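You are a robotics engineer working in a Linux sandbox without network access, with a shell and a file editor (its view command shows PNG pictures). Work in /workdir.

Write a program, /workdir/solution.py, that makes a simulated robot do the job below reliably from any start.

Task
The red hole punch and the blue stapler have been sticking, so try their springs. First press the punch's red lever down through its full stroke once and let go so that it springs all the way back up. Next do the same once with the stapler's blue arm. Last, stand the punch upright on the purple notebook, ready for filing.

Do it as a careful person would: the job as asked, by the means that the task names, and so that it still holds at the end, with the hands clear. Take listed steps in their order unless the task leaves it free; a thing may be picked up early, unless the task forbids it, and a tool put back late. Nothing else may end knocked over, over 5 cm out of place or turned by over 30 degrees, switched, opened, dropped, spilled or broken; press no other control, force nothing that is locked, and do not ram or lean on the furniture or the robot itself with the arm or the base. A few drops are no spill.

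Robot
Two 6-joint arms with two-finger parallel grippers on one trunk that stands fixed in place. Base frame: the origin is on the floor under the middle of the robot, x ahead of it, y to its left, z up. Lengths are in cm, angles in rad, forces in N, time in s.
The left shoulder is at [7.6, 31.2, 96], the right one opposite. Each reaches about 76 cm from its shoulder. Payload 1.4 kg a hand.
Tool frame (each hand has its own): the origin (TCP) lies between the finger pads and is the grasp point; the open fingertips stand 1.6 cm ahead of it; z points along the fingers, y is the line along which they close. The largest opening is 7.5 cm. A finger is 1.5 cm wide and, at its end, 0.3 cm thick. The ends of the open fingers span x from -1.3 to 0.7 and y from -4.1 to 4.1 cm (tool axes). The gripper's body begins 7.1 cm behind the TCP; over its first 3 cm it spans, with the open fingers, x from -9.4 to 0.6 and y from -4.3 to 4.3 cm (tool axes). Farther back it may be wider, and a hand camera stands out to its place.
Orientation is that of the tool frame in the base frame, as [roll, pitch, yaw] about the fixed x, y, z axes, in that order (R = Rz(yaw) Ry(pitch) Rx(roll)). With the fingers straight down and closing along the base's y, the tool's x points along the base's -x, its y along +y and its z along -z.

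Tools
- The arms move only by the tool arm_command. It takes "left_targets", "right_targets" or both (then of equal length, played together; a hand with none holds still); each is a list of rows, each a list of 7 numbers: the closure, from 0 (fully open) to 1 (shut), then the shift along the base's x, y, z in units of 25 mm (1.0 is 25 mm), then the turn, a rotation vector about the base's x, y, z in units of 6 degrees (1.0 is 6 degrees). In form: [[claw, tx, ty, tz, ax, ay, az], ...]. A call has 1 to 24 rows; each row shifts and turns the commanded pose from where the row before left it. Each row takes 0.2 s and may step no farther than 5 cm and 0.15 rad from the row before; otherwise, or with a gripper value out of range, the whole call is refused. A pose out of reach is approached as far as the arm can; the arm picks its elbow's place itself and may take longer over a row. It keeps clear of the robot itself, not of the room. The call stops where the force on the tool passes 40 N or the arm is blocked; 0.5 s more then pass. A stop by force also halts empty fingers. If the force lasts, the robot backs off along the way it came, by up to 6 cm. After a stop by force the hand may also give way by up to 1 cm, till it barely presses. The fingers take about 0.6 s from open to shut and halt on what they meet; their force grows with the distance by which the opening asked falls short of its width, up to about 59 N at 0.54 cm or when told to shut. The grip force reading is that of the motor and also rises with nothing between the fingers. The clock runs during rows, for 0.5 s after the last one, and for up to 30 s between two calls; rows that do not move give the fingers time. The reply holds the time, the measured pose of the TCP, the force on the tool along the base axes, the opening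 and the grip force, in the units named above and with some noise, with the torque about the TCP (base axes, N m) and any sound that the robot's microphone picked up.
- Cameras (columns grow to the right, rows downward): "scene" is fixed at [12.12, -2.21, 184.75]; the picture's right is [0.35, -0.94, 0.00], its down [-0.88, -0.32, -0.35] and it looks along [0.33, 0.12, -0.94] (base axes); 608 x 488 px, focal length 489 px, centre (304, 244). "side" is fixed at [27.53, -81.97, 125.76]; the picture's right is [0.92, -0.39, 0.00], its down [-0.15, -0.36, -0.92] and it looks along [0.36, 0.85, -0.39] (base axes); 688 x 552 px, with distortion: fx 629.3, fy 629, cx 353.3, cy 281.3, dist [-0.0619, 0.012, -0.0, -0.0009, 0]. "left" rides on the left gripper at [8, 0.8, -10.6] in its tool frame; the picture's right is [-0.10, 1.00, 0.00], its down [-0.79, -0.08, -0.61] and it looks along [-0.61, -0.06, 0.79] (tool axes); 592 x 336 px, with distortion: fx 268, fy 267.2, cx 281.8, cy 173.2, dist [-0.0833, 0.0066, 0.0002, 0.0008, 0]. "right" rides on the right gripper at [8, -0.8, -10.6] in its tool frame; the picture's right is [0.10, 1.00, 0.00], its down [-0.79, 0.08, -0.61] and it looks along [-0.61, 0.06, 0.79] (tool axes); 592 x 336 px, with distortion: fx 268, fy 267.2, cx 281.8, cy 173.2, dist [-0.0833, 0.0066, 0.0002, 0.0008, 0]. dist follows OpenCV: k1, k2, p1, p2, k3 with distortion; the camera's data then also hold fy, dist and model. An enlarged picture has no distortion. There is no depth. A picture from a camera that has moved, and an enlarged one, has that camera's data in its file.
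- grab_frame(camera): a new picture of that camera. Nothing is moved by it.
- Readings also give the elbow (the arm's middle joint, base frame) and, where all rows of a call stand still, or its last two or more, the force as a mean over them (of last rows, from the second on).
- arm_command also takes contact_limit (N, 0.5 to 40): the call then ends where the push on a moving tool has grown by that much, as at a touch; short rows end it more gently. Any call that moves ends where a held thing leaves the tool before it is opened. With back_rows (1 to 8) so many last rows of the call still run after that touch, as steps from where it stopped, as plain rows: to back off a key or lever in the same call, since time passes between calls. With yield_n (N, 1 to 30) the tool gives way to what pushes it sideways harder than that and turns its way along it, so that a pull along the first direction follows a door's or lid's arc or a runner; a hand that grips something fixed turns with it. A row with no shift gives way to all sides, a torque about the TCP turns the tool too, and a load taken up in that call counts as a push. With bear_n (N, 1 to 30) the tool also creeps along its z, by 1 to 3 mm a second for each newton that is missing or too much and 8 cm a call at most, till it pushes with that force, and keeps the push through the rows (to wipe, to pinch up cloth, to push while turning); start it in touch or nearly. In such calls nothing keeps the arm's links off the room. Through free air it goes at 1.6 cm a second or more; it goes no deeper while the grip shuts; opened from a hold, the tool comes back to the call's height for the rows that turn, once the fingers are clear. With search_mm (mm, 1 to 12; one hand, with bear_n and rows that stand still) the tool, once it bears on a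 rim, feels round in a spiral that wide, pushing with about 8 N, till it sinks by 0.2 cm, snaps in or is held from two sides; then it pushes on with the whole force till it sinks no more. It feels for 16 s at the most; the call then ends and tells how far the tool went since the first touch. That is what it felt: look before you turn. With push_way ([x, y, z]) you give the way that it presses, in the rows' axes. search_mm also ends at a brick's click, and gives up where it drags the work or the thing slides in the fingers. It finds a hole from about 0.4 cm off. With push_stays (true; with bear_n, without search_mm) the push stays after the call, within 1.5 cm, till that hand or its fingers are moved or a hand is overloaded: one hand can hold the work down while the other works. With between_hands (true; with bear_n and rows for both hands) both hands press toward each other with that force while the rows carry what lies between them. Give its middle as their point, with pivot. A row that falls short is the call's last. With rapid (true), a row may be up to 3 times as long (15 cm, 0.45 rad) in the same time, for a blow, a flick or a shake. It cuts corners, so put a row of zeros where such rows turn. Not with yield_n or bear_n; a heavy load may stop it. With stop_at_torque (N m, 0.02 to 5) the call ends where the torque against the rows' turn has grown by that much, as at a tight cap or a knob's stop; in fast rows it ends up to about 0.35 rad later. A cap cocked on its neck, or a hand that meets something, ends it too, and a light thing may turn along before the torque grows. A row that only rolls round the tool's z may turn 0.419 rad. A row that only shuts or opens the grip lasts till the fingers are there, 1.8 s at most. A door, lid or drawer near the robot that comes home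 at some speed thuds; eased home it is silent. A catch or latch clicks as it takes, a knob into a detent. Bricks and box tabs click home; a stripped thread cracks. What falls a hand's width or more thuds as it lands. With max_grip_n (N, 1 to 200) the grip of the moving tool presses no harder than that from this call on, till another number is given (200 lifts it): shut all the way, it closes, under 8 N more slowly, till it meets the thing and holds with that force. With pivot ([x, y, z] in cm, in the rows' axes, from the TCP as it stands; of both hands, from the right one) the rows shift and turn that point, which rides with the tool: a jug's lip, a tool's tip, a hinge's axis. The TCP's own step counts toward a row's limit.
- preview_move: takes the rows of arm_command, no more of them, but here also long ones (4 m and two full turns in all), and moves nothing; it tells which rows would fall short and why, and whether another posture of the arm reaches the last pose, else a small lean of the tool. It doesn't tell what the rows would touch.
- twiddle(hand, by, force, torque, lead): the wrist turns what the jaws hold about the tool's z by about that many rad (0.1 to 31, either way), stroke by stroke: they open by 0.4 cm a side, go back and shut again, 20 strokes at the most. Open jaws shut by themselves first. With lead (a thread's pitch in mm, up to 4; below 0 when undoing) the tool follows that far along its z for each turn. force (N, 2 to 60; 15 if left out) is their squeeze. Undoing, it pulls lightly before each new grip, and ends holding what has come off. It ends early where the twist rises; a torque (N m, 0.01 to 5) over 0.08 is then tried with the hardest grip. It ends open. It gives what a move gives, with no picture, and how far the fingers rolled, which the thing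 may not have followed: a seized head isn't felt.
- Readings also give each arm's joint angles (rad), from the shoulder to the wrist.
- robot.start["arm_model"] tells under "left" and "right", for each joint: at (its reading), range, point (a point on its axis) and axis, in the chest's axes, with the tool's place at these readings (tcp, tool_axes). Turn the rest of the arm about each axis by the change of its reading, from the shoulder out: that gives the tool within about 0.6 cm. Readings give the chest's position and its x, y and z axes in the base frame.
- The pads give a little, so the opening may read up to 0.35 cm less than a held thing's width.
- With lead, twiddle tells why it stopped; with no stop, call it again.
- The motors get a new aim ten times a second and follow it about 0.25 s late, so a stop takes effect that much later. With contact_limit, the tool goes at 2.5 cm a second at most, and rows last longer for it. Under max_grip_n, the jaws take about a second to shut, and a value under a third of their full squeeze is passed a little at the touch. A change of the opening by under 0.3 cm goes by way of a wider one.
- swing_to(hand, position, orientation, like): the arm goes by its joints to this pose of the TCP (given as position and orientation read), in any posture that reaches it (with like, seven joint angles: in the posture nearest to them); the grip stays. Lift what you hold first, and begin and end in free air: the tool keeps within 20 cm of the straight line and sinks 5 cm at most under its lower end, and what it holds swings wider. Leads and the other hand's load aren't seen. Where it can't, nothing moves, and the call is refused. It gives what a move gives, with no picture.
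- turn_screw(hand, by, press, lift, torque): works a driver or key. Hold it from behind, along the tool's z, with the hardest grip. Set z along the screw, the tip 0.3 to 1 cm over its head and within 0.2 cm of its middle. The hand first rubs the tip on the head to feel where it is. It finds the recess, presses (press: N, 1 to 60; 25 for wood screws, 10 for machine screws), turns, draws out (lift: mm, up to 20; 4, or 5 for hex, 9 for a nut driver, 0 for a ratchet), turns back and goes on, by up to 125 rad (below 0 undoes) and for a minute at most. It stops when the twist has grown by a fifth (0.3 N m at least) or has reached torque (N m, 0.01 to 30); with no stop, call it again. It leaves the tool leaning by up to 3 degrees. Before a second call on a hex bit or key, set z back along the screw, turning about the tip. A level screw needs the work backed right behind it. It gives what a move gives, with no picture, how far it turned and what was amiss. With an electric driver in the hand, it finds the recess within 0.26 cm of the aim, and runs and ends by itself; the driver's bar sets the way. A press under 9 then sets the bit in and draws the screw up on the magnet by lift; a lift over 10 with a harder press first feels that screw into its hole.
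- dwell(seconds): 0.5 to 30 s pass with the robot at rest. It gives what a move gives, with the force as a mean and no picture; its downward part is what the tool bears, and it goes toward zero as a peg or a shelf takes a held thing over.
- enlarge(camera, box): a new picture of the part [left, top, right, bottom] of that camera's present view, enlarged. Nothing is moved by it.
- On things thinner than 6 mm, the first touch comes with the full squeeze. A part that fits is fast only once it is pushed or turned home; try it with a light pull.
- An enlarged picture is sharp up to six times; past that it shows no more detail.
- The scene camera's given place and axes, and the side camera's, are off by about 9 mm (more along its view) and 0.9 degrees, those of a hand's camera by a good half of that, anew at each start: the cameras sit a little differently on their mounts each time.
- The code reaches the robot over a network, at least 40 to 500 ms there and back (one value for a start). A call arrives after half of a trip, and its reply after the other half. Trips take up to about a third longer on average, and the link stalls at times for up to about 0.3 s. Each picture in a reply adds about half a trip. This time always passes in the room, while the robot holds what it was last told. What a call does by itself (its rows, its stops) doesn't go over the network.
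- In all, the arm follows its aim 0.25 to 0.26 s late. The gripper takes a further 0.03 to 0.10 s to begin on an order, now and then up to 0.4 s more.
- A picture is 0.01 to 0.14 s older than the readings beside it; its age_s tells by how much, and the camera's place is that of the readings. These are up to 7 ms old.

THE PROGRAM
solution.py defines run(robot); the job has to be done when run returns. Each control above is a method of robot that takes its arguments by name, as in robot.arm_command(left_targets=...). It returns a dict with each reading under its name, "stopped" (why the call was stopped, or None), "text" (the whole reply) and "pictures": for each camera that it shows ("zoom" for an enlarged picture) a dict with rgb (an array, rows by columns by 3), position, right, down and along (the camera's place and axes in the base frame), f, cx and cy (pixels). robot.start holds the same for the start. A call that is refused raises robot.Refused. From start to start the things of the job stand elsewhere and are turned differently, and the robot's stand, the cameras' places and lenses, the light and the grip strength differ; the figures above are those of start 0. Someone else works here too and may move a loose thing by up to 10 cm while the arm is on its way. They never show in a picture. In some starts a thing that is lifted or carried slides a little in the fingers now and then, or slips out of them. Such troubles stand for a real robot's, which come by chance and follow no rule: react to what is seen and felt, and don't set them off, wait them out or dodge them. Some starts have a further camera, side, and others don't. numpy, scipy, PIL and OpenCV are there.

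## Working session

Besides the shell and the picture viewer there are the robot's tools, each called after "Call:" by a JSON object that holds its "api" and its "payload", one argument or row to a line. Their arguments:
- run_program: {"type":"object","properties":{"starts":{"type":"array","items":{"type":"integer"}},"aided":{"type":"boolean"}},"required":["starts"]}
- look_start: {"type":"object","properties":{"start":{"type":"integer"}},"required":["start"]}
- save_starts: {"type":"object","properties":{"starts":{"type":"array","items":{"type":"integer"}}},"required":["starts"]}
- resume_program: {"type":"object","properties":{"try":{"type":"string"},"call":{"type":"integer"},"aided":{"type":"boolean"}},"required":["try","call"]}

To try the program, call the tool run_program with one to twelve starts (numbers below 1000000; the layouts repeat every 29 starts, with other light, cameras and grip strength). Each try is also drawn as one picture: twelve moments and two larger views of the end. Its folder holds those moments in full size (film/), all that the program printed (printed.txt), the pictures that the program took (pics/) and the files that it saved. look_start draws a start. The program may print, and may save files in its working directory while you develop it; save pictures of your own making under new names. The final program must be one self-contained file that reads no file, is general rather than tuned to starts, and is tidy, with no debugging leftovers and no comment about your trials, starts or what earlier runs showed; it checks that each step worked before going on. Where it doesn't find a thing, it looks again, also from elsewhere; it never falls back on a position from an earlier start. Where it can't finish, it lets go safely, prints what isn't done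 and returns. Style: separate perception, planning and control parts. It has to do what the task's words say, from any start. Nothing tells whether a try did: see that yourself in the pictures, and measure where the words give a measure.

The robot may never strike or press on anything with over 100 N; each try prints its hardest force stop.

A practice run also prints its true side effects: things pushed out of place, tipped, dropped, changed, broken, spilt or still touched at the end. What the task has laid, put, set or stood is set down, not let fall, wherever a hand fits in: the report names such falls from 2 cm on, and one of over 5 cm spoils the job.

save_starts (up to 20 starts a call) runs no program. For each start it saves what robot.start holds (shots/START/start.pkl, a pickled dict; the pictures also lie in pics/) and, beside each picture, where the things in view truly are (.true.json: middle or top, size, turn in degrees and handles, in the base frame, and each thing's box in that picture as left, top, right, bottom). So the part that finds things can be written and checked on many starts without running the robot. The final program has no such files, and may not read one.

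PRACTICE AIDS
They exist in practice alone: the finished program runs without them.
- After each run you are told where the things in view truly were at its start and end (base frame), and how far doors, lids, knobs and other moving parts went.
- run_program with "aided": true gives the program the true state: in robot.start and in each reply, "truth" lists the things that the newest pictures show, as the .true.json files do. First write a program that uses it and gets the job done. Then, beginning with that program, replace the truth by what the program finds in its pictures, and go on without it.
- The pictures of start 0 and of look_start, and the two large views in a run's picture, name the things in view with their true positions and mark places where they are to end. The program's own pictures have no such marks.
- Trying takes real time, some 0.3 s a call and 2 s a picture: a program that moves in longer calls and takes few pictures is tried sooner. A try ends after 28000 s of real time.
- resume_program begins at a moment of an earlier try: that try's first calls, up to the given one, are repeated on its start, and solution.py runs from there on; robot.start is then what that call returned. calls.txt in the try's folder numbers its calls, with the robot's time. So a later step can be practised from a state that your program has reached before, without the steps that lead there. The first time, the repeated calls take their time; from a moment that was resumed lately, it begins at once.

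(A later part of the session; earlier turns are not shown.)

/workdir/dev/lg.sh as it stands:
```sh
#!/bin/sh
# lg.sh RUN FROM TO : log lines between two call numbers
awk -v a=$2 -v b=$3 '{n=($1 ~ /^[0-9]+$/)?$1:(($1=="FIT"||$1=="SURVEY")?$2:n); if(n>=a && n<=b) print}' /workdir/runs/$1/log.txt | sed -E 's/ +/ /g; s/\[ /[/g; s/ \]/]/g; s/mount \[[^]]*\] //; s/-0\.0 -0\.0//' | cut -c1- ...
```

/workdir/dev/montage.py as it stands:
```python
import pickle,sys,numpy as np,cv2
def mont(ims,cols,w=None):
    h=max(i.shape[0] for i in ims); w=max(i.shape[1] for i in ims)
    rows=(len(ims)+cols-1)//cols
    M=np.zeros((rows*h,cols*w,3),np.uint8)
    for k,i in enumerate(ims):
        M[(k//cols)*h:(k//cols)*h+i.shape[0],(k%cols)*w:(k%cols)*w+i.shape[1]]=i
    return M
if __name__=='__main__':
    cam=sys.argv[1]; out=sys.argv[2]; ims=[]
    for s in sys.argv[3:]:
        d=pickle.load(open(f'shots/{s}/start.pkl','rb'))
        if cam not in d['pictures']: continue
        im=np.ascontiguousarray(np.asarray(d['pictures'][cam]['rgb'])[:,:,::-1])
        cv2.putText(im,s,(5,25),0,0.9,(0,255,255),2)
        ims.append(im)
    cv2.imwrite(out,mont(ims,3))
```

```bash
cd /workdir; ls runs/011_start13 runs/011_start13/pics | head -60; sh dev/lg.sh 011_start13 0 200 190
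```

```text
runs/011_start13:
calls.txt
dump.pkl
film
film.png
log.txt
pics
printed.txt
solution.py

runs/011_start13/pics:
000_left.json
000_left.png
000_right.json
000_right.png
000_scene.json
000_scene.png
000_side.json
000_side.png
004_scene.json
004_scene.png
005_zoom.json
005_zoom.png
007_left.json
007_left.png
011_left.json
011_left.png
025_left.json
025_left.png
028_left.json
028_left.png
031_scene.json
031_scene.png
032_zoom.json
032_zoom.png
034_left.json
034_left.png
038_left.json
038_left.png
050_left.json
050_left.png
053_left.json
053_left.png
057_scene.json
057_scene.png
058_zoom.json
058_zoom.png
061_right.json
061_right.png
064_right.json
064_right.png
068_right.json
068_right.png
074_right.json
074_right.png
080_right.json
080_right.png
084_right.json
084_right.png
095_scene.json
 1 l swing -> [22.03 52.15 99.94] F [0.7 0.4 0.9] w 7.49 P[54.3, 20.7, 81.9] y-71 t0  
 2 r [0. 0. 8.02] -> [39.52 -30.01 95.71] F [-0.3 -0.7 -2.] w 7.49 P[54.3, 20.7, 81.9] y-71 t0  
 3 r swing -> [22.09 -52.17 99.96] F [2.5 -1.4 3.] w 7.49 P[54.3, 20.7, 81.9] y-71 t0  
SURVEY 5 hole punch [54.35 20. 80.] y-72 m0.98; notebook [58.07 -19.99 79.97] y92 m0.96; stapler [59.02 9.39 80.] y-91 m0.97; off [0. 0. 0.] front [0.01 46.8]
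PLAN left slope 70 y_z 0.00
 6 l swing -> [47.84 19.96 99.17] F [-2.5 -0.1 -0.2] w 7.49 P[54.3, 20.7, 81.9] y-71 t0  
FIT 7 hole punch [54.4 20.98 79.73] yaw -72.3 ang 0.0 skew [-1.68 -0.51 1.15] m 0.98 c 45 d [0.05 0.98 -0.27] ERR [0.1 0.28 -0.27] -1.3
 8 l [0. 0. 0.] -> [47.85 19.94 99.15] F [-6. 1.3 -2.8] w 0.0 P[54.3, 20.7, 81.9] y-71 t0  
 9 l [3.16 0.27 -7.42] -> [51.05 19.93 92.25] F [-1.6 -0.4 2.5] w 0.0 P[54.3, 20.7, 81.9] y-71 t0  
FIT 10 hole punch [54.51 20.97 79.65] yaw -72.1 ang 0.0 skew [-1.47 -0.18 1.68] m 0.97 c 38 d [0.11 -0.02 -0.07] ERR [0.21 0.27 -0.35] -1.1
 11 l [0.07 0.18 -1.] -> [51.21 20.09 91.17] F [1.1 -0.8 2.5] w 0.0 P[54.3, 20.7, 81.9] y-71 t0  
 12 l [-0.06 0.05 -1.] -> [51.23 20.21 90.24] F [0.3 -0.4 2.] w 0.0 P[54.3, 20.7, 81.9] y-71 t0  
 13 l [-0.08 -0.05 -1.] -> [51.15 20.22 89.16] F [0.9 -0.4 1.6] w 0.0 P[54.3, 20.7, 81.9] y-71 t0  
 14 l [-0.01 -0.06 -1.] -> [51.25 20.15 88.55] F [1.6 -0.1 5.] w 0.0 P[54.3, 20.7, 81.9] y-71 t0 0.7 -0.0 
 15 l [-0.1 0. -1.] -> [51.12 20.11 87.95] F [3.7 -1.2 7.3] w 0.0 P[54.3, 20.7, 81.9] y-71 t0 5.6 -0.0 
 16 l [0.22 -0.07 -1.] -> [51.07 20.09 87.76] F [-2.6 0.1 8.8] w 0.0 P[54.3, 20.7, 81.9] y-71 t0 6.9 -0.0 
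 17 l [-0.16 0.01 -1.] -> [50.87 20.06 87.24] F [-1. -0.3 11.8] w 0.0 P[54.3, 20.7, 81.9] y-71 t0 11.2 -0.0 
 18 l [-0.06 -0.02 -1.] -> [50.72 19.99 86.73] F [-0.6 0.1 13.7] w 0.0 P[54.3, 20.7, 81.9] y-71 t0 15.3 -0.0 
 19 l [-0.04 0.01 -1.] -> [50.71 20.01 86.6] F [-1.4 0.1 18.2] w 0.0 P[54.3, 20.7, 81.9] y-71 t0 16.0 -0.0 
 20 l [-0.09 0.01 -1.] -> [50.7 19.99 86.56] F [-3.6 0.5 21.] w 0.0 P[54.4, 20.7, 81.9] y-71 t0 16.0 -0.0 
 21 l [-0.21 0.03 -1.] -> [50.69 19.98 86.52] F [-5.5 1. 24.] w 0.0 P[54.4, 20.7, 81.9] y-71 t0 16.0 -0.0 
FIT 22 hole punch [54.75 20.96 79.43] yaw -72.0 ang 15.7 skew [-1.52 -1.31 2.02] m 0.90 c 41 d [0.24 -0.01 -0.23] ERR [0.35 0.26 -0.57] -1.0
FIT 22 hole punch [54.75 20.95 79.49] yaw -72.0 ang 16.3 skew [-1.45 -1.65 2.02] m 0.91 c 36 d [0.24 -0.01 -0.16] ERR [0.35 0.25 -0.51] -1.0
 23 l [0. 0. 11.64] -> [50.23 20.3 91.32] F [-0. 0.1 -2.2] w 0.0 P[54.4, 20.7, 81.9] y-71 t0  
FIT 24 hole punch [54.58 20.91 79.82] yaw -71.8 ang 0.6 skew [-1.08 -0.48 1.92] m 0.97 c 35 d [0.07 -0.05 0.17] ERR [0.18 0.21 -0.18] -0.8
FIT 24 hole punch [54.46 20.88 79.7] yaw -72.2 ang 23.4 skew [-1.21 0.39 1.9] m 0.55 c 59 d [-0.05 -0.09 0.04] ERR [0.06 0.18 -0.3] -1.2
>>> hole punch: pressed to 1.02, back at 0.03
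 25 l [0. 0. 5.18] -> [50.64 20.31 97.34] F [-5.7 1.3 -2.6] w 0.0 P[54.4, 20.7, 81.9] y-71 t0  
 26 l swing -> [22.23 52.4 100.01] F [3.5 2.8 2.1] w 0.0 P[54.4, 20.7, 81.9] y-71 t0  
SURVEY 28 hole punch [54.53 21.04 80.] y-72 m0.97; notebook [58.13 -18.99 79.97] y92 m0.96; stapler [59.04 10.31 80.] y-91 m0.98; off [0.05 0.98 0.] front [0.01 46.8]
PLAN left slope 60 y_z 0.00
 29 l swing -> [49.9 12.29 97.18] F [-6.8 2.7 -2.] w 0.0 P[54.4, 20.7, 81.9] y-71 t0  
FIT 30 stapler [59.7 10.17 79.47] yaw -90.2 ang 0.0 skew [-3.01 -0.02 1.71] m 0.97 c 13 d [0.66 -0.15 -0.52] ERR [0.7 0.17 -0.53] -0.2
 31 l [0. 0. 0.] -> [49.88 12.26 97.19] F [-5.1 2. -1.6] w 0.0 P[54.4, 20.7, 81.9] y-71 t0  
 32 l [5.07 -1.78 -7.03] -> [54.89 10.79 90.1] F [-10.4 4.4 -1.2] w 0.0 P[54.4, 20.7, 81.9] y-71 t0  
FIT 33 stapler [59.7 10.1 79.7] yaw -89.4 ang -0.0 skew [-3.47 0.08 2.82] m 0.97 c 15 d [-0. -0.07 0.22] ERR [0.7 0.1 -0.3] 0.6
 34 l [0.07 -0.39 -1.] -> [55.14 10.4 89.33] F [-2.2 1.6 1.2] w 0.0 P[54.4, 20.7, 81.9] y-71 t0  
 35 l [-0.14 -0.08 -1.] -> [55.28 10.2 88.78] F [0.9 0.4 1.9] w 0.0 P[54.4, 20.7, 81.9] y-71 t0  
 36 l [-0.26 0.09 -1.] -> [55.08 10.28 87.48] F [1.2 -0.4 1.6] w 0.0 P[54.4, 20.7, 81.9] y-71 t0  
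 37 l [-0.1 0.02 -1.] -> [54.94 10.28 86.88] F [1.5 -0.4 3.8] w 0.0 P[54.4, 20.7, 81.9] y-71 t0 -0.0 2.8 
 38 l [-0.05 0.02 -1.] -> [54.77 10.32 86.23] F [1.5 -0.4 4.7] w 0.0 P[54.4, 20.7, 81.9] y-71 t0 -0.0 6.4 
 39 l [-0.05 -0.02 -1.] -> [54.68 10.27 85.74] F [0. 0.2 7.] w 0.0 P[54.4, 20.7, 81.9] y-71 t0 -0.0 9.0 
 40 l [-0.08 0.02 -1.] -> [54.68 10.28 85.69] F [1.5 -0.7 11.] w 0.0 P[54.4, 20.7, 81.9] y-71 t0 -0.0 9.0 
 41 l [0.09 -0.04 -1.] -> [54.71 10.27 85.63] F [-1.6 1.2 13.9] w 0.0 P[54.4, 20.7, 81.9] y-71 t0 -0.0 9.0 
 42 l [-0.1 0.07 -1.] -> [54.72 10.27 85.59] F [-3.1 1.5 16.6] w 0.0 P[54.4, 20.7, 81.9] y-71 t0 -0.0 9.0 
FIT 43 stapler [59.58 10.06 79.44] yaw -88.9 ang 8.4 skew [-2.98 0.34 3.03] m 0.97 c 18 d [-0.12 -0.04 -0.26] ERR [0.48 0.06 -0.56] 1.1
FIT 43 stapler [59.57 10.05 79.5] yaw -88.9 ang 8.7 skew [-3.28 0.01 3.04] m 0.97 c 14 d [-0.13 -0.05 -0.19] ERR [0.47 0.05 -0.5] 1.1
 44 l [0. 0. 9.44] -> [54.42 10.64 89.06] F [0.4 -0.2 -2.8] w 0.0 P[54.4, 20.7, 81.9] y-71 t0  
 45 l [0. 0. 1.82] -> [54.67 10.53 90.89] F [-0.8 0.5 -2.3] w 0.0 P[54.4, 20.7, 81.9] y-71 t0  
FIT 46 stapler [59.71 10.05 79.67] yaw -89.2 ang -0.2 skew [-3.43 0.32 2.92] m 0.97 c 14 d [0.01 -0.04 -0.03] ERR [0.61 0.05 -0.33] 0.8
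FIT 46 stapler [59.89 10.01 79.85] yaw -89.1 ang 1.0 skew [-3.75 -0.63 2.93] m 0.97 c 18 d [0.19 -0.08 0.15] ERR [0.79 0.01 -0.15] 0.9
>>> stapler: pressed to 0.96, back at -0.02
 47 l [0. 0. 5.61] -> [54.74 10.38 97.7] F [-2.1 1. -0.9] w 0.0 P[54.4, 20.7, 81.9] y-71 t0  
 48 l swing -> [22.18 52.38 100.] F [0.5 -0.2 -0.2] w 0.0 P[54.4, 20.7, 81.9] y-71 t0  
SURVEY 50 hole punch [54.8 20.91 80.] y-72 m0.98; notebook [58.45 -19.1 79.97] y93 m0.96; stapler [59.47 10.27 80.] y-91 m0.97; off [0.38 0.91 0.] front [0.01 46.8]
PLAN right d-0/m0/n final [58.45 -19.1 81.27] yaw -120 h 13.8
 51 r swing -> [45.18 17.95 97.69] F [-2.4 -1.8 0.8] w 7.49 P[54.4, 20.7, 81.9] y-71 t0  
FIT 52 hole punch [54.54 20.3 80.41] yaw -70.4 ang 0.0 skew [-0.57 1.75 0.05] m 0.98 c 60 d [-0.26 -0.61 0.41] ERR [0.14 -0.4 0.41] 0.6
 53 r [0. 0. 0.] -> [45.29 17.95 97.93] F [-1.3 -1.7 1.6] w 4.2 P[54.4, 20.7, 81.9] y-71 t0  
 54 r [-0.01 -0.95 -9.28] -> [45.27 17.31 88.85] F [1.6 5. -0.9] w 4.2 P[54.4, 20.7, 81.9] y-71 t0  
FIT 55 hole punch [54.15 20.92 80.74] yaw -71.3 ang 0.0 skew [1.01 0.55 0.71] m 0.78 c 62 d [-0.39 0.61 0.33] ERR [-0.25 0.22 0.74] -0.3
 56 r [2.06 1.3 -0.48] -> [47.21 18.18 88.1] F [-4.1 -8.3 3.8] w 4.2 P[54.4, 20.7, 81.9] y-71 t0  
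 57 r [0.12 0.43 0.27] -> [47.38 18.71 88.28] F [-4. -8.3 2.4] w 4.2 P[54.4, 20.7, 81.9] y-71 t0  
FIT 58 hole punch [53.65 21.04 80.61] yaw -71.0 ang 0.0 skew [0.89 3. 0.95] m 0.89 c 64 d [-0.51 0.13 -0.13] ERR [-0.75 0.34 0.61] -0.0
 59 r [2.96 1.2 -0.89] -> [50.3 19.69 87.35] F [-4.7 -7.8 2.8] w 4.2 P[54.4, 20.7, 81.9] y-71 t0  
 60 r [0. 0. 0.] -> [50.35 19.82 87.32] F [-4.2 -6.8 2.4] w 0.94 P[54.5, 20.7, 81.9] y-71 t1 (far_down -2 side 0) 1.5 -0.0 
 61 r [-0.01 0.09 13.23] -> [50.21 19.78 94.77] F [-0.9 -1. -6.4] w 0.94 P[54.2, 20.6, 88.5] y-67 t5 (far_down 3 side 3)  
 62 r [0.13 0.13 5.78] -> [50.49 20.09 100.19] F [1.5 3.7 -6.1] w 0.94 P[54.8, 21.4, 94.4] y-68 t2 (far_down -2 side 1)  
 64 r [1.87 -10.87 0.36] -> [52.74 9.37 101.81] F [3.8 5.9 -4.7] w 0.94 P[57.7, 9.9, 96.5] y-83 t6 (far_down -7 side -1)  
 65 r [0.7 -10.75 -1.26] -> [53.35 -1.29 101.36] F [-1.5 -0.2 -3.3] w 0.94 P[58.5, -2.2, 96.1] y-95 t6 (far_down -5 side -2)  
 66 r [1.36 -10.72 -0.81] -> [54.77 -11.86 101.18] F [6. 6.4 -4.6] w 0.94 P[59.7, -13.8, 95.9] y-108 t6 (far_down -5 side -3)  
 67 r [0.65 -5.49 -0.63] -> [55.55 -17.39 100.69] F [2. 2.6 -5.2] w 0.94 P[60.2, -20.0, 95.4] y-115 t6 (far_down -5 side -4)  
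 69 r [-0.13 0.04 -9.14] -> [55.09 -17.66 92.77] F [-3.3 -0.9 0.1] w 0.94 P[59.8, -20.2, 87.7] y-115 t7 (far_down -5 side -5)  
 70 r [0.33 0.31 -1.22] -> [55.17 -17.53 91.19] F [-6.8 -4.2 -0.5] w 0.94 P[59.8, -20.2, 86.0] y-115 t5 (far_down -4 side -3)  
 72 r [0. 0. -1.] -> [55.18 -17.47 90.31] F [-3.9 -2.3 -0.4] w 0.94 P[59.8, -20.2, 85.1] y-115 t5 (far_down -5 side -3)  
 73 r [0. 0. -1.] -> [55.16 -17.43 89.56] F [-1.5 -0.7 -1.] w 0.94 P[59.8, -20.2, 84.3] y-115 t5 (far_down -4 side -3)  
 74 r [0. 0. -1.] -> [55.15 -17.41 89.03] F [-4.6 -2.4 0.7] w 0.94 P[59.8, -20.2, 83.9] y-115 t6 (far_down -5 side -3)  
 75 r [0. 0. -1.] -> [55.14 -17.5 88.86] F [-4.3 -1.7 2.6] w 0.94 P[59.9, -20.3, 83.9] y-116 t6 (far_down -6 side -4) 1.0 -0.0 
 76 r [0. 0. 0.] -> [55.38 -17.39 89.21] F [-1.3 -0.6 0.2] w 4.23 P[59.9, -20.2, 83.2] y-116 t0  
 77 r [-5.5 3.35 0.87] -> [50.02 -14.02 89.54] F [4.5 2.8 -3.9] w 4.23 P[59.9, -20.2, 83.2] y-116 t0  
 78 r [0. 0. 6.96] -> [50.05 -14.15 96.39] F [-0. -1.1 -2.4] w 4.23 P[59.9, -20.2, 83.2] y-116 t0  
 79 r swing -> [22.16 -52.32 99.94] F [4.3 -3.5 2.1] w 4.23 P[59.9, -20.2, 83.2] y-116 t0  
 83 l swing -> [14.03 59.84 100.] F [-0.4 -4.8 -3.] w 0.0 P[59.9, -20.2, 83.2] y-116 t0  
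 84 r swing -> [14. -59.78 99.94] F [-1.2 7.1 -4.7] w 4.23 P[59.9, -20.2, 83.2] y-116 t0  
 87 l swing -> [36.19 17.88 101.79] F [5.4 -1.3 1.2] w 0.0 P[59.9, -20.2, 83.2] y-116 t0  
 89 l swing -> [22.28 52.36 99.98] F [2.3 1.4 0.6] w 0.0 P[59.9, -20.2, 83.2] y-116 t0  
FIT 89 notebook [54.58 -16.86 80.] yaw 7.7 ang 0.0 skew [1.78 0.75 5.45] m 0.44 c 71 d [0.48 -1.03 0.] ERR [-4.02 2.54 0.] 93.7
FIT 89 notebook [58.39 -20.4 80.] yaw 93.1 ang 0.0 skew [-4.04 -1.05 1.69] m 0.57 c 50 d [4.29 -4.57 -0.] ERR [-0.21 -1. -0.] 179.1
 90 r swing -> [36.36 -17.8 101.98] F [4.5 0.6 1.7] w 4.23 P[59.9, -20.2, 83.2] y-116 t0  
 92 r swing -> [22.14 -52.22 99.98] F [0.8 -0.2 -0.1] w 4.23 P[59.9, -20.2, 83.2] y-116 t0  
FIT 92 notebook [64. -23.58 79.99] yaw 17.6 ang 0.0 skew [-5.06 -10.71 2.36] m 0.71 c 97 d [5.28 -2.84 -0.01] ERR [5.4 -4.18 -0.01] 103.6
FIT 92 notebook [59.4 -17.33 79.99] yaw 99.3 ang -0.0 skew [3.86 -0.84 4.54] m 0.66 c 61 d [0.67 3.4 -0.01] ERR [0.8 2.07 -0.01] -174.7
>>> Not done (cannot find the notebook): stand the punch on the notebook
```

View /workdir/start0/pics/000_scene.png

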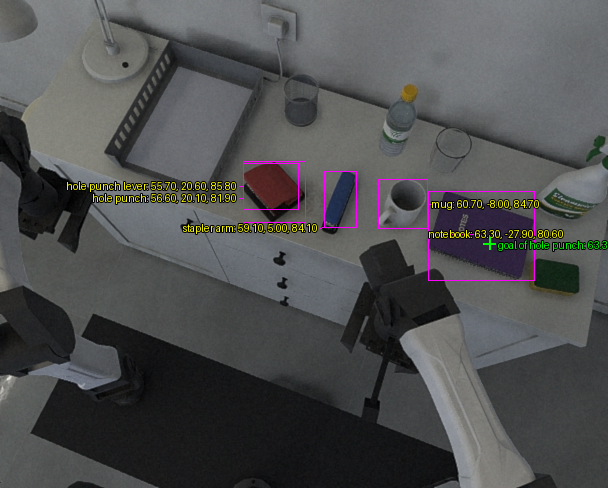

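```bash
cd /workdir && ls runs/011_start13/pics | tail -22; ls runs/011_start4/pics | tail -16; cat dev/m.py; cat runs/011_start13/printed.txt | tail -30; cat shots/2/pics/000_scene.true.json | head -c 3000
```

```text
068_right.json
068_right.png
074_right.json
074_right.png
080_right.json
080_right.png
084_right.json
084_right.png
095_scene.json
095_scene.png
096_zoom.json
096_zoom.png
097_side.json
097_side.png
100_scene.json
100_scene.png
101_side.json
101_side.png
103_left.json
103_left.png
107_right.json
107_right.png
168_right.json
168_right.png
180_scene.json
180_scene.png
181_zoom.json
181_zoom.png
182_side.json
182_side.png
185_scene.json
185_scene.png
186_side.json
186_side.png
188_left.json
188_left.png
191_right.json
191_right.png
import sys,cv2
sys.path.insert(0,'/workdir/dev')
from montage import mont
out=sys.argv[1]; cols=int(sys.argv[2]); sc=float(sys.argv[3])
ims=[]
for f in sys.argv[4:]:
    im=cv2.imread(f)
    im=cv2.resize(im,None,fx=sc,fy=sc,interpolation=cv2.INTER_AREA if sc<1 else cv2.INTER_CUBIC)
    im=(255*(im/255.)**0.7).astype('uint8')
    cv2.putText(im,f.split('/')[-1][:-4],(3,14),0,0.5,(0,255,255),1)
    ims.append(im)
cv2.imwrite(out,mont(ims,cols))
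hole punch: pressed to 1.02, back at 0.03
stapler: pressed to 0.96, back at -0.02
Not done (cannot find the notebook): stand the punch on the notebook
{"time_s": 0.0, "things": [{"name": "hole punch lever", "centre": [67.4, 23.5, 85.8], "handles": [[69.2, 25.4, 87.2]], "moves": "turns", "axis": [-0.73, 0.68, 0.0], "pivot": [64.7, 20.6, 83.4], "now": -0.0, "shut_open": [0.0, 16.0], "box": [374, 174, 419, 221]}, {"name": "stapler arm", "centre": [64.1, 10.0, 84.1], "handles": [[60.0, 10.0, 85.6]], "moves": "turns", "axis": [0.0, -1.0, 0.0], "pivot": [69.9, 10.0, 82.4], "now": -0.0, "shut_open": [0.0, 9.0], "box": [348, 229, 397, 252]}, {"name": "hole punch", "centre": [66.7, 22.7, 81.9], "size": [11.5, 10.5, 3.8], "yaw": 137.0, "tilt": 0, "foot_top_z": [80.0, 83.8], "box": [365, 186, 414, 227]}, {"name": "notebook", "centre": [65.5, -23.1, 80.6], "size": [15.5, 21.0, 1.3], "yaw": 89.0, "tilt": 0, "foot_top_z": [80.0, 81.3], "box": [304, 318, 389, 392]}, {"name": "sponge", "centre": [63.7, -40.0, 81.6], "corners": [[65.9, -35.1, 80.3], [60.0, -36.1, 80.3], [61.5, -44.9, 81.7], [67.4, -43.9, 80.3]], "top_z": 83.2, "box": [312, 394, 338, 434]}, {"name": "mug", "centre": [65.7, -3.0, 84.7], "size": [11.6, 7.8, 9.5], "yaw": 150.0, "tilt": 0, "foot_top_z": [80.0, 89.5], "handles": [[61.1, -0.3, 85.5]], "box": [352, 271, 390, 308]}, {"name": "spray bottle", "centre": [81.7, -38.0, 93.5], "size": [11.1, 5.8, 27.0], "yaw": -90.0, "tilt": 0, "foot_top_z": [80.0, 107.0], "box": [377, 404, 427, 487]}, {"name": "spray bottle trigger", "centre": [81.7, -34.3, 102.5], "handles": [[81.7, -33.6, 102.0]], "moves": "turns", "axis": [-1.0, 0.0, 0.0], "pivot": [81.7, -34.7, 104.8], "now": -0.0, "shut_open": [0.0, 20.0], "box": [409, 438, 418, 448]}]}
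```

```bash
cd /workdir && python3 dev/m.py dev/m1.png 3 0.9 runs/011_start13/pics/095_scene.png runs/011_start13/pics/096_zoom.png runs/011_start13/pics/097_side.png runs/011_start4/pics/180_scene.png runs/011_start4/pics/181_zoom.png runs/011_start4/pics/182_side.png; sh dev/lg.sh 011_start4 48 200 170
```

```text
 48 l [0. 0. 13.22] -> [56.9 21.95 92.57] F [-10. 2.3 -2.7] w 0.0 P[56.3, 25.4, 81.9] y11 t0  
FIT 49 hole punch [57.03 25.18 81.36] yaw 9.4 ang 2.0 skew [-0.09 -10.59 3.81] m 0.87 c 25 d [0.25 -0.2 0.05] ERR [0.73 -0.22 1.36] -1.6
FIT 49 hole punch [56.8 26.16 80.69] yaw 9.6 ang 3.3 skew [3.42 -5.65 3.19] m 0.98 c 18 d [0.01 0.78 -0.62] ERR [0.5 0.76 0.69] -1.4
>>> hole punch: pressed to 0.99, back at 0.21
 50 l [0. 0. 3.93] -> [56.7 21.95 95.71] F [2.4 0.2 0.4] w 0.0 P[56.3, 25.4, 81.9] y11 t0  
 51 l swing -> [21.84 51.86 99.34] F [1.7 0.1 -1.8] w 0.0 P[56.3, 25.4, 81.9] y11 t0  
SURVEY 53 hole punch [55.33 24.92 80.] y10 m0.97; notebook [56.53 -21.76 79.97] y105 m0.96; stapler [57.96 9.48 80.] y-91 m0.99; off [-2.19 0.45 0.] front [0.03 47.56]
PLAN left slope 65 y_z 0.00
 54 l swing -> [49.59 11.13 97.72] F [-1.8 0.9 -0.9] w 0.0 P[56.3, 25.4, 81.9] y11 t0  
FIT 55 stapler [59.5 10.35 79.38] yaw -89.6 ang 0.0 skew [-1.28 0.16 1.14] m 0.97 c 16 d [1.54 0.87 -0.63] ERR [0.5 0.35 -0.62] 0.4
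 56 l [0. 0. 0.] -> [49.58 11.12 97.71] F [-4.3 1.2 -1.4] w 0.0 P[56.3, 25.4, 81.9] y11 t0  
 57 l [5.3 -0.53 -7.58] -> [54.73 10.62 89.98] F [-11.4 5.2 -2.4] w 0.0 P[56.3, 25.4, 81.9] y11 t0  
FIT 58 stapler [59.48 10.18 79.63] yaw -89.1 ang -0.0 skew [-1.58 -0.09 1.72] m 0.98 c 15 d [-0.02 -0.16 0.26] ERR [0.48 0.18 -0.37] 0.9
 59 l [0.12 -0.2 -1.] -> [55.29 10.43 89.58] F [1.1 -0.6 2.3] w 0.0 P[56.3, 25.4, 81.9] y11 t0  
 60 l [-0.35 -0.05 -1.] -> [54.79 10.48 88.03] F [3.9 -1.4 1.3] w 0.0 P[56.3, 25.4, 81.9] y11 t0  
 61 l [0.06 -0.09 -1.] -> [55.07 10.37 87.62] F [0.2 -0.2 2.7] w 0.0 P[56.3, 25.4, 81.9] y11 t0  
 62 l [-0.18 0. -1.] -> [54.83 10.39 86.63] F [4.9 -2.4 3.7] w 0.0 P[56.3, 25.4, 81.9] y11 t0 -0.0 4.5 
 63 l [-0.09 -0.02 -1.] -> [54.7 10.38 85.97] F [2.1 -0.3 5.] w 0.0 P[56.3, 25.4, 81.9] y11 t0 -0.0 7.9 
 64 l [-0.12 -0.01 -1.] -> [54.66 10.35 85.73] F [4.2 -1.6 8.2] w 0.0 P[56.3, 25.4, 81.9] y11 t0 -0.0 9.0 
 65 l [0.25 -0.09 -1.] -> [54.67 10.33 85.69] F [-2.6 1.2 9.3] w 0.0 P[56.3, 25.4, 81.9] y11 t0 -0.0 9.0 
 66 l [-0.15 0.07 -1.] -> [54.65 10.28 85.61] F [0.8 0.1 14.1] w 0.0 P[56.3, 25.4, 81.9] y11 t0 -0.0 9.0 
 67 l [0.05 0.01 -1.] -> [54.69 10.31 85.56] F [-0.9 0.9 17.1] w 0.0 P[56.3, 25.4, 81.9] y11 t0 -0.0 9.0 
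FIT 68 stapler [59.37 9.99 79.39] yaw -88.8 ang 8.3 skew [-1.13 0.4 2.19] m 0.97 c 17 d [-0.1 -0.19 -0.25] ERR [0.37 -0.01 -0.61] 1.2
FIT 68 stapler [59.38 9.98 79.46] yaw -88.8 ang 8.6 skew [-1.4 -0.01 2.19] m 0.97 c 13 d [-0.1 -0.2 -0.17] ERR [0.38 -0.02 -0.54] 1.2
 69 l [0. 0. 9.6] -> [54.76 10.45 90.33] F [-4.3 2.2 -1.8] w 0.0 P[56.3, 25.4, 81.9] y11 t0  
FIT 70 stapler [59.44 10. 79.64] yaw -88.8 ang -0.2 skew [-1.39 0.04 2.19] m 0.97 c 14 d [-0.04 -0.18 0.] ERR [0.34 -0. -0.36] 1.2
FIT 70 stapler [59.6 9.96 79.82] yaw -88.7 ang 0.9 skew [-1.74 -0.93 2.25] m 0.97 c 18 d [0.12 -0.22 0.19] ERR [0.5 -0.04 -0.18] 1.3
>>> stapler: pressed to 0.96, back at -0.02
 71 l [0. 0. 6.17] -> [54.77 10.43 97.08] F [-8. 3.6 -2.4] w 0.0 P[56.3, 25.4, 81.9] y11 t0  
 72 l swing -> [22.34 52.62 100.06] F [3.2 2.5 2.6] w 0.0 P[56.3, 25.4, 81.9] y11 t0  
SURVEY 74 hole punch [56.28 25.25 80.] y10 m0.97; notebook [57.44 -21.4 79.97] y105 m0.96; stapler [58.9 9.81 79.99] y-91 m0.95; off [-1.29 0.82 0.] front [0.03 47.56]
PLAN right d-46/m10/n final [57.44 -21.4 81.27] yaw -70 h 13.8
 75 r swing -> [49.79 16.35 97.72] F [-4. -5.6 2.6] w 7.51 P[56.3, 25.4, 81.9] y11 t0  
FIT 76 hole punch [57.24 25.38 79.28] yaw 13.1 ang 0.0 skew [0.49 -1.44 0.86] m 0.97 c 46 d [0.97 0.13 -0.73] ERR [0.94 -0.02 -0.72] 2.1
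 77 r [0. 0. 0.] -> [49.79 16.34 97.65] F [-0.2 0.6 1.6] w 4.21 P[56.3, 25.4, 81.9] y11 t0  
 78 r [1.52 -0.32 -10.52] -> [51.13 15.69 86.15] F [-5.2 -4.5 2.6] w 4.21 P[56.3, 25.4, 81.9] y11 t0  
 79 r [0.18 0.33 0.98] -> [51.36 16.04 86.91] F [-3.4 -2.3 -1.9] w 4.21 P[56.3, 25.4, 81.9] y11 t0  
FIT 80 hole punch [56.8 25.04 79.66] yaw 13.0 ang -0.0 skew [-0.52 -1.87 1.59] m 0.90 c 72 d [-0.44 -0.33 0.39] ERR [0.5 -0.36 -0.34] 2.0
 81 r [0.94 1.89 0.18] -> [52.68 17.96 88.47] F [-4.4 -6. 2.3] w 4.21 P[56.3, 25.4, 81.9] y11 t0  
 82 r [-0.38 -0.03 -1.38] -> [52.17 18.06 86.64] F [0.4 -1.1 0.9] w 4.21 P[56.3, 25.4, 81.9] y11 t0  
 83 r [0.13 -0.13 0.45] -> [52.2 17.85 86.2] F [-2.1 -1.7 -0.6] w 4.21 P[56.3, 25.4, 81.9] y11 t0  
 84 r [0.1 0.08 0.89] -> [52.23 17.84 86.28] F [0.4 0.2 -1.4] w 4.21 P[56.3, 25.4, 81.9] y11 t0  
 85 r [0.07 0.09 0.81] -> [52.34 17.94 86.9] F [4.3 4.5 -3.8] w 4.21 P[56.3, 25.4, 81.9] y11 t0  
FIT 86 hole punch [56.8 25.09 79.72] yaw 13.1 ang -0.0 skew [-0.88 -1.62 2.07] m 0.91 c 73 d [-0. 0.05 0.05] ERR [0.5 -0.31 -0.28] 2.1
 87 r [1.99 3.19 -0.37] -> [54.54 20.93 88.] F [-2. -2.8 0.6] w 4.21 P[56.4, 25.4, 81.9] y11 t0  
 88 r [-0.21 0.2 -1.47] -> [54.32 21.34 87.01] F [-4. -5.6 0.7] w 4.21 P[56.4, 25.4, 81.9] y11 t0  
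 89 r [0.01 -0.21 -0.48] -> [54.34 21.28 86.68] F [-2. -2. 1.3] w 4.21 P[56.4, 25.4, 81.9] y11 t0  
 90 r [0. 0. 0.] -> [54.49 21.45 87.41] F [-2.6 -3. 1.4] w 0.9 P[56.3, 25.4, 82.6] y10 t6 (far_down 2 side -5)  
 91 r [0. 0. 5.08] -> [54.08 21.05 88.46] F [3.1 3.2 -4.9] w 0.9 P[55.7, 24.7, 83.1] y9 t10 (far_down 5 side -9)  
 92 r [0.25 0.08 11.99] -> [53.85 20.8 95.14] F [-4.9 -4.8 -6.] w 0.9 P[55.0, 25.1, 89.9] y11 t8 (far_down 2 side -7)  
 93 r [0.48 0.33 5.31] -> [54.27 21.39 95.88] F [-0.2 1.5 -1.8] w 0.9 P[55.5, 25.8, 90.8] y11 t7 (far_down 0 side -7)  stopped in row 3 (right hand): the arm was blocked;
 94 r [0. 0. 5.07] -> [54.15 21.27 96.91] F [-0.8 -0.8 -7.7] w 0.9 P[55.2, 25.4, 91.4] y11 t11 (far_down 3 side -10)  
 95 r [0. 0. 4.04] -> [54.58 21.66 101.99] F [-0.6 -0.4 -6.6] w 0.9 P[55.7, 26.0, 96.6] y11 t9 (far_down 3 side -9)  
 96 r [-0.25 -0.53 -1.54] -> [54.51 21.55 101.77] F [8.1 8.4 -3.8] w 0.9 P[56.2, 26.5, 97.3] y11 t4 (far_down -5 side 0)  
 97 r [-0.18 -0.42 -1.32] -> [54.2 20.99 99.82] F [3.2 5.4 -2.4] w 0.9 P[55.8, 25.9, 95.2] y11 t3 (far_down -3 side -1)  
 98 r [0. 0. -1.] -> [54.12 20.9 99.68] F [1.1 1.9 -1.7] w 0.9 P[55.8, 25.8, 95.3] y11 t3 (far_down -3 side 0)  
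 99 r [0. 0. -1.] -> [54.08 20.85 99.38] F [-1.1 -0.6 -0.9] w 0.9 P[55.8, 25.8, 95.1] y11 t4 (far_down -4 side 1)  
 100 r [0. 0. -1.] -> [54.12 20.82 98.44] F [0.8 1.2 -0.7] w 0.9 P[55.8, 25.7, 94.1] y11 t4 (far_down -3 side 1)  
 101 r [0. 0. -1.] -> [54.05 20.77 97.4] F [0.6 1.6 -1.1] w 0.9 P[55.8, 25.7, 93.1] y11 t3 (far_down -4 side 1)  
 102 r [0. 0. -1.] -> [54.05 20.76 96.52] F [0.4 1.2 -0.9] w 0.9 P[55.8, 25.7, 92.2] y11 t4 (far_down -4 side 1)  
 103 r [0. 0. -1.] -> [54.01 20.74 95.49] F [0.6 0.4 -0.9] w 0.9 P[55.7, 25.6, 91.1] y11 t3 (far_down -4 side 1)  
 104 r [0. 0. -1.] -> [54.02 20.64 94.39] F [-0.6 -0.6 -0.6] w 0.9 P[55.7, 25.5, 90.1] y11 t3 (far_down -5 side 1)  
 105 r [0. 0. -1.] -> [54.04 20.67 93.41] F [-0.7 -0.4 -1.] w 0.9 P[55.8, 25.5, 89.1] y11 t3 (far_down -4 side 0)  
 106 r [0. 0. -1.] -> [54.04 20.65 92.5] F [-0.2 0.6 -0.8] w 0.9 P[55.8, 25.5, 88.2] y11 t3 (far_down -4 side 1)  
 107 r [0. 0. -1.] -> [54.01 20.65 91.44] F [-0.7 -0.2 -0.6] w 0.9 P[55.7, 25.5, 87.1] y11 t3 (far_down -5 side 1)  
 108 r [0. 0. -1.] -> [53.96 20.6 90.48] F [-1.4 -1.1 -0.4] w 0.9 P[55.7, 25.4, 86.1] y11 t3 (far_down -4 side 1)  
 109 r [0. 0. -1.] -> [53.9 20.53 89.2] F [-3. -2.8 -0.6] w 0.9 P[55.6, 25.3, 84.8] y11 t3 (far_down -3 side 0)  
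 110 r [0. 0. -1.] -> [53.8 20.47 88.07] F [-4.4 -4.4 0.2] w 0.9 P[55.5, 25.2, 83.7] y11 t3 (far_down -3 side 0)  
 111 r [0. 0. -1.] -> [53.74 20.36 86.85] F [-4.3 -4.1 -0.1] w 0.9 P[55.4, 25.0, 82.4] y11 t3 (far_down -3 side -1)  
 112 r [0. 0. -1.] -> [53.74 20.4 86.56] F [-5.5 -6.1 1.3] w 0.9 P[55.5, 25.1, 82.2] y11 t3 (far_down -3 side 1)  
 113 r [0. 0. -1.] -> [53.86 20.55 86.56] F [-5.1 -5.5 2.] w 0.9 P[55.7, 25.3, 82.4] y11 t5 (far_down -4 side 2)  
 114 r [0. 0. -1.] -> [53.93 20.63 86.57] F [-5.9 -6.3 3.1] w 0.9 P[55.8, 25.5, 82.6] y11 t6 (far_down -5 side 3)  
 115 r [0. 0. -1.] -> [54. 20.81 86.52] F [-6.2 -6.9 4.1] w 0.9 P[56.0, 25.8, 82.8] y11 t7 (far_down -7 side 4) 0.4 -0.0 
 116 r [0. 0. 0.] -> [54.09 20.89 87.77] F [-3.9 -3.6 1.7] w 4.23 P[56.0, 25.6, 81.9] y12 t0  
 117 r [-3.68 -5.36 0.14] -> [50.54 15.64 87.58] F [3. 4. -4.3] w 4.21 P[56.0, 25.6, 81.9] y12 t0  
>>> Trying again: the right arm stopped: stopped in row 3 (right hand): the arm was blocked; the commanded pose is now the measured one
 118 r [0. 0. 8.92] -> [50.69 15.67 97.07] F [2.7 3.4 -2.7] w 4.21 P[56.0, 25.6, 81.9] y12 t0  
 119 r swing -> [21.96 -51.89 99.58] F [-2. 2.4 -3.5] w 4.21 P[56.0, 25.6, 81.9] y12 t0  
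SURVEY 121 hole punch [56.29 25.53 80.] y11 m0.97; notebook [57.76 -21.34 79.97] y105 m0.96; stapler [59.22 9.86 79.99] y-91 m0.95; off [-0.97 0.88 0.] front [0.03 47.56]
PLAN right d-46/m10/n final [57.76 -21.34 81.27] yaw -70 h 13.8
 122 r swing -> [49.66 16.43 97.03] F [-5.9 -7.4 1.3] w 4.21 P[56.0, 25.6, 81.9] y12 t0  
FIT 123 hole punch [57.04 25.53 79.37] yaw 13.6 ang 0.0 skew [0.51 -1.7 0.93] m 0.96 c 39 d [0.76 0. -0.64] ERR [1.04 -0.07 -0.63] 1.6
 124 r [0. 0. 0.] -> [49.74 16.44 97.26] F [-1.7 -1.9 0.9] w 4.21 P[56.0, 25.6, 81.9] y12 t0  
 125 r [1.45 -0.32 -10.04] -> [51.15 16.03 87.08] F [-3.4 -1.7 3.8] w 4.21 P[56.0, 25.6, 81.9] y12 t0  
FIT 126 hole punch [56.5 25.09 79.58] yaw 12.8 ang 0.0 skew [-0.64 -1.69 1.3] m 0.91 c 72 d [-0.54 -0.45 0.22] ERR [0.5 -0.51 -0.42] 0.8
 127 r [0.82 1.96 -0.07] -> [52.23 17.84 87.49] F [-6.4 -7.6 3.7] w 4.21 P[56.0, 25.6, 81.9] y12 t0  
 128 r [-0.26 0.15 -0.48] -> [51.99 18.1 86.85] F [-6.5 -7.6 3.9] w 4.21 P[56.0, 25.6, 81.9] y12 t0  
FIT 129 hole punch [56.58 25.23 79.79] yaw 14.8 ang -0.0 skew [-0.32 -2.55 1.26] m 0.90 c 71 d [0.07 0.15 0.2] ERR [0.58 -0.37 -0.21] 2.8
 130 r [2.24 3.1 -0.25] -> [54.34 21.13 86.75] F [-2.6 -3.9 3.4] w 4.21 P[56.0, 25.6, 81.9] y12 t0  
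 131 r [0. 0. 0.] -> [54.38 21.48 87.5] F [-2.4 -2.8 1.5] w 0.9 P[55.9, 25.6, 82.6] y10 t6 (far_down 3 side -5)  
 132 r [0. 0. 5.08] -> [54.02 21.04 88.58] F [2.9 3.4 -5.2] w 0.9 P[55.3, 24.8, 83.2] y9 t10 (far_down 6 side -9)  
 133 r [0.21 0.16 11.87] -> [53.72 20.95 94.79] F [-0.8 -0.9 -7.1] w 0.9 P[54.6, 25.3, 89.4] y11 t9 (far_down 3 side -8)  
 134 r [0.51 0.25 5.66] -> [54.77 21.9 100.25] F [2.7 3.3 -7.] w 0.9 P[56.1, 26.9, 95.6] y12 t3 (far_down -3 side -1)  
 136 r [-1.85 -9.63 0.2] -> [53.04 12.56 102.59] F [3.2 3. -8.1] w 0.9 P[56.3, 15.9, 98.3] y-9 t4 (far_down -1 side 3)  
 137 r [-0.49 -9.44 -2.14] -> [52.41 3.04 101.97] F [6.5 6.6 -5.6] w 0.9 P[56.3, 5.0, 97.8] y-28 t3 (far_down -1 side 2)  
 138 r [0.19 -8.9 -1.52] -> [52.67 -5.96 101.56] F [4.9 4.4 -4.1] w 0.9 P[56.8, -5.4, 97.5] y-46 t3 (far_down -2 side 1)  
 139 r [0.44 -8.88 -1.11] -> [53.19 -14.7 101.22] F [1. 1.7 -2.8] w 0.9 P[57.2, -15.8, 97.2] y-64 t3 (far_down -2 side 1)  
 140 r [0.34 -4.66 -0.77] -> [53.33 -19.62 100.53] F [-1.9 -0.8 -7.7] w 0.9 P[57.0, -21.4, 96.4] y-73 t1 (far_down -2 side 0)  
 142 r [0.2 0.26 -9.08] -> [53.59 -19.41 92.64] F [-0.8 0.8 -1.2] w 0.9 P[57.3, -21.2, 88.6] y-73 t3 (far_down -3 side -1)  
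 143 r [-0.06 0.05 -1.19] -> [53.41 -19.47 91.5] F [-0.3 0.6 -1.1] w 0.9 P[57.1, -21.3, 87.4] y-73 t1 (far_down -2 side 0)  
 145 r [0. 0. -1.] -> [53.41 -19.46 90.55] F [-0.8 0.3 -0.9] w 0.9 P[57.1, -21.3, 86.4] y-73 t2 (far_down -2 side 0)  
 146 r [0. 0. -1.] -> [53.39 -19.48 89.54] F [-0.9 0.2 -1.2] w 0.9 P[57.2, -21.1, 85.3] y-69 t2 (far_down -1 side -1)  
 147 r [0. 0. -1.] -> [53.33 -19.5 88.45] F [-1.6 -0.5 -0.1] w 0.9 P[57.2, -21.1, 84.3] y-69 t2 (far_down -3 side -1)  
 148 r [0. 0. -1.] -> [53.29 -19.54 87.6] F [-2.1 -0.7 -0.] w 0.9 P[57.1, -21.2, 83.4] y-69 t2 (far_down -1 side -1)  
 149 r [0. 0. -1.] -> [53.33 -19.58 87.49] F [-4.7 -1.6 2.9] w 0.9 P[57.2, -21.2, 83.4] y-69 t2 (far_down -2 side -1) 0.1 -0.0 
 150 r [0. 0. -1.] -> [53.46 -19.5 87.1] F [-4.5 -1.5 4.4] w 0.9 P[57.3, -21.2, 83.3] y-70 t1 (far_down -3 side 0) 2.5 -0.0 
 151 r [0. 0. 0.] -> [53.49 -19.37 87.18] F [0.4 0.1 0.3] w 0.93 P[57.3, -21.2, 83.2] y-69 t0 1.8 -0.0 
 152 r [-5.68 2.97 1.09] -> [48.15 -16.52 87.74] F [3.6 1.3 -4.] w 4.23 P[57.3, -21.2, 83.2] y-69 t0  
 153 r [0. 0. 8.76] -> [47.95 -16.63 96.25] F [1. -0.5 -3.1] w 4.23 P[57.3, -21.2, 83.2] y-69 t0  
 154 r swing -> [21.98 -52.04 99.6] F [-1.4 1.8 -3.4] w 4.23 P[57.3, -21.2, 83.2] y-69 t0  
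 158 l swing -> [14.06 59.85 99.99] F [0. -1.3 -0.4] w 0.0 P[57.3, -21.2, 83.2] y-69 t0  
 159 r swing -> [14. -59.8 99.99] F [-2.5 5.9 -4.7] w 4.23 P[57.3, -21.2, 83.2] y-69 t0  
 162 l swing -> [36.09 17.94 101.9] F [3.3 -1.1 2.] w 0.0 P[57.3, -21.2, 83.2] y-69 t0  
 164 l swing -> [22.22 52.36 99.97] F [5. 4.5 2.8] w 0.0 P[57.3, -21.2, 83.2] y-69 t0  
FIT 164 notebook [62.24 -17.95 80.] yaw 18.4 ang 0.0 skew [2.02 -1.8 6.01] m 0.19 c 55 d [7.01 -0.22 -0.] ERR [3.74 3.65 -0.] -87.6
FIT 164 notebook [58.86 -22.48 80.] yaw 107.2 ang 0.0 skew [-3.46 -0.74 1.05] m 0.42 c 44 d [3.63 -4.74 -0.] ERR [0.36 -0.88 -0.] 1.2
 165 r swing -> [36.18 -17.88 101.88] F [3.1 1.8 2.1] w 4.23 P[57.3, -21.2, 83.2] y-69 t0  
 167 r swing -> [22.21 -52.37 99.95] F [1.2 0.5 0.9] w 4.23 P[57.3, -21.2, 83.2] y-69 t0  
FIT 167 notebook [53.68 -18.94 80.] yaw 18.6 ang 0.0 skew [-0.68 -2.52 1.41] m 0.35 c 103 d [-1.86 2.63 -0.] ERR [-4.82 2.66 -0.] -87.4
FIT 167 notebook [58.94 -20.6 79.98] yaw 110.9 ang -0.0 skew [-1.51 -4.21 4.33] m 0.50 c 67 d [3.4 0.96 -0.02] ERR [0.44 1. -0.02] 4.9
>>> Not done (cannot find the notebook): stand the punch on the notebook
```

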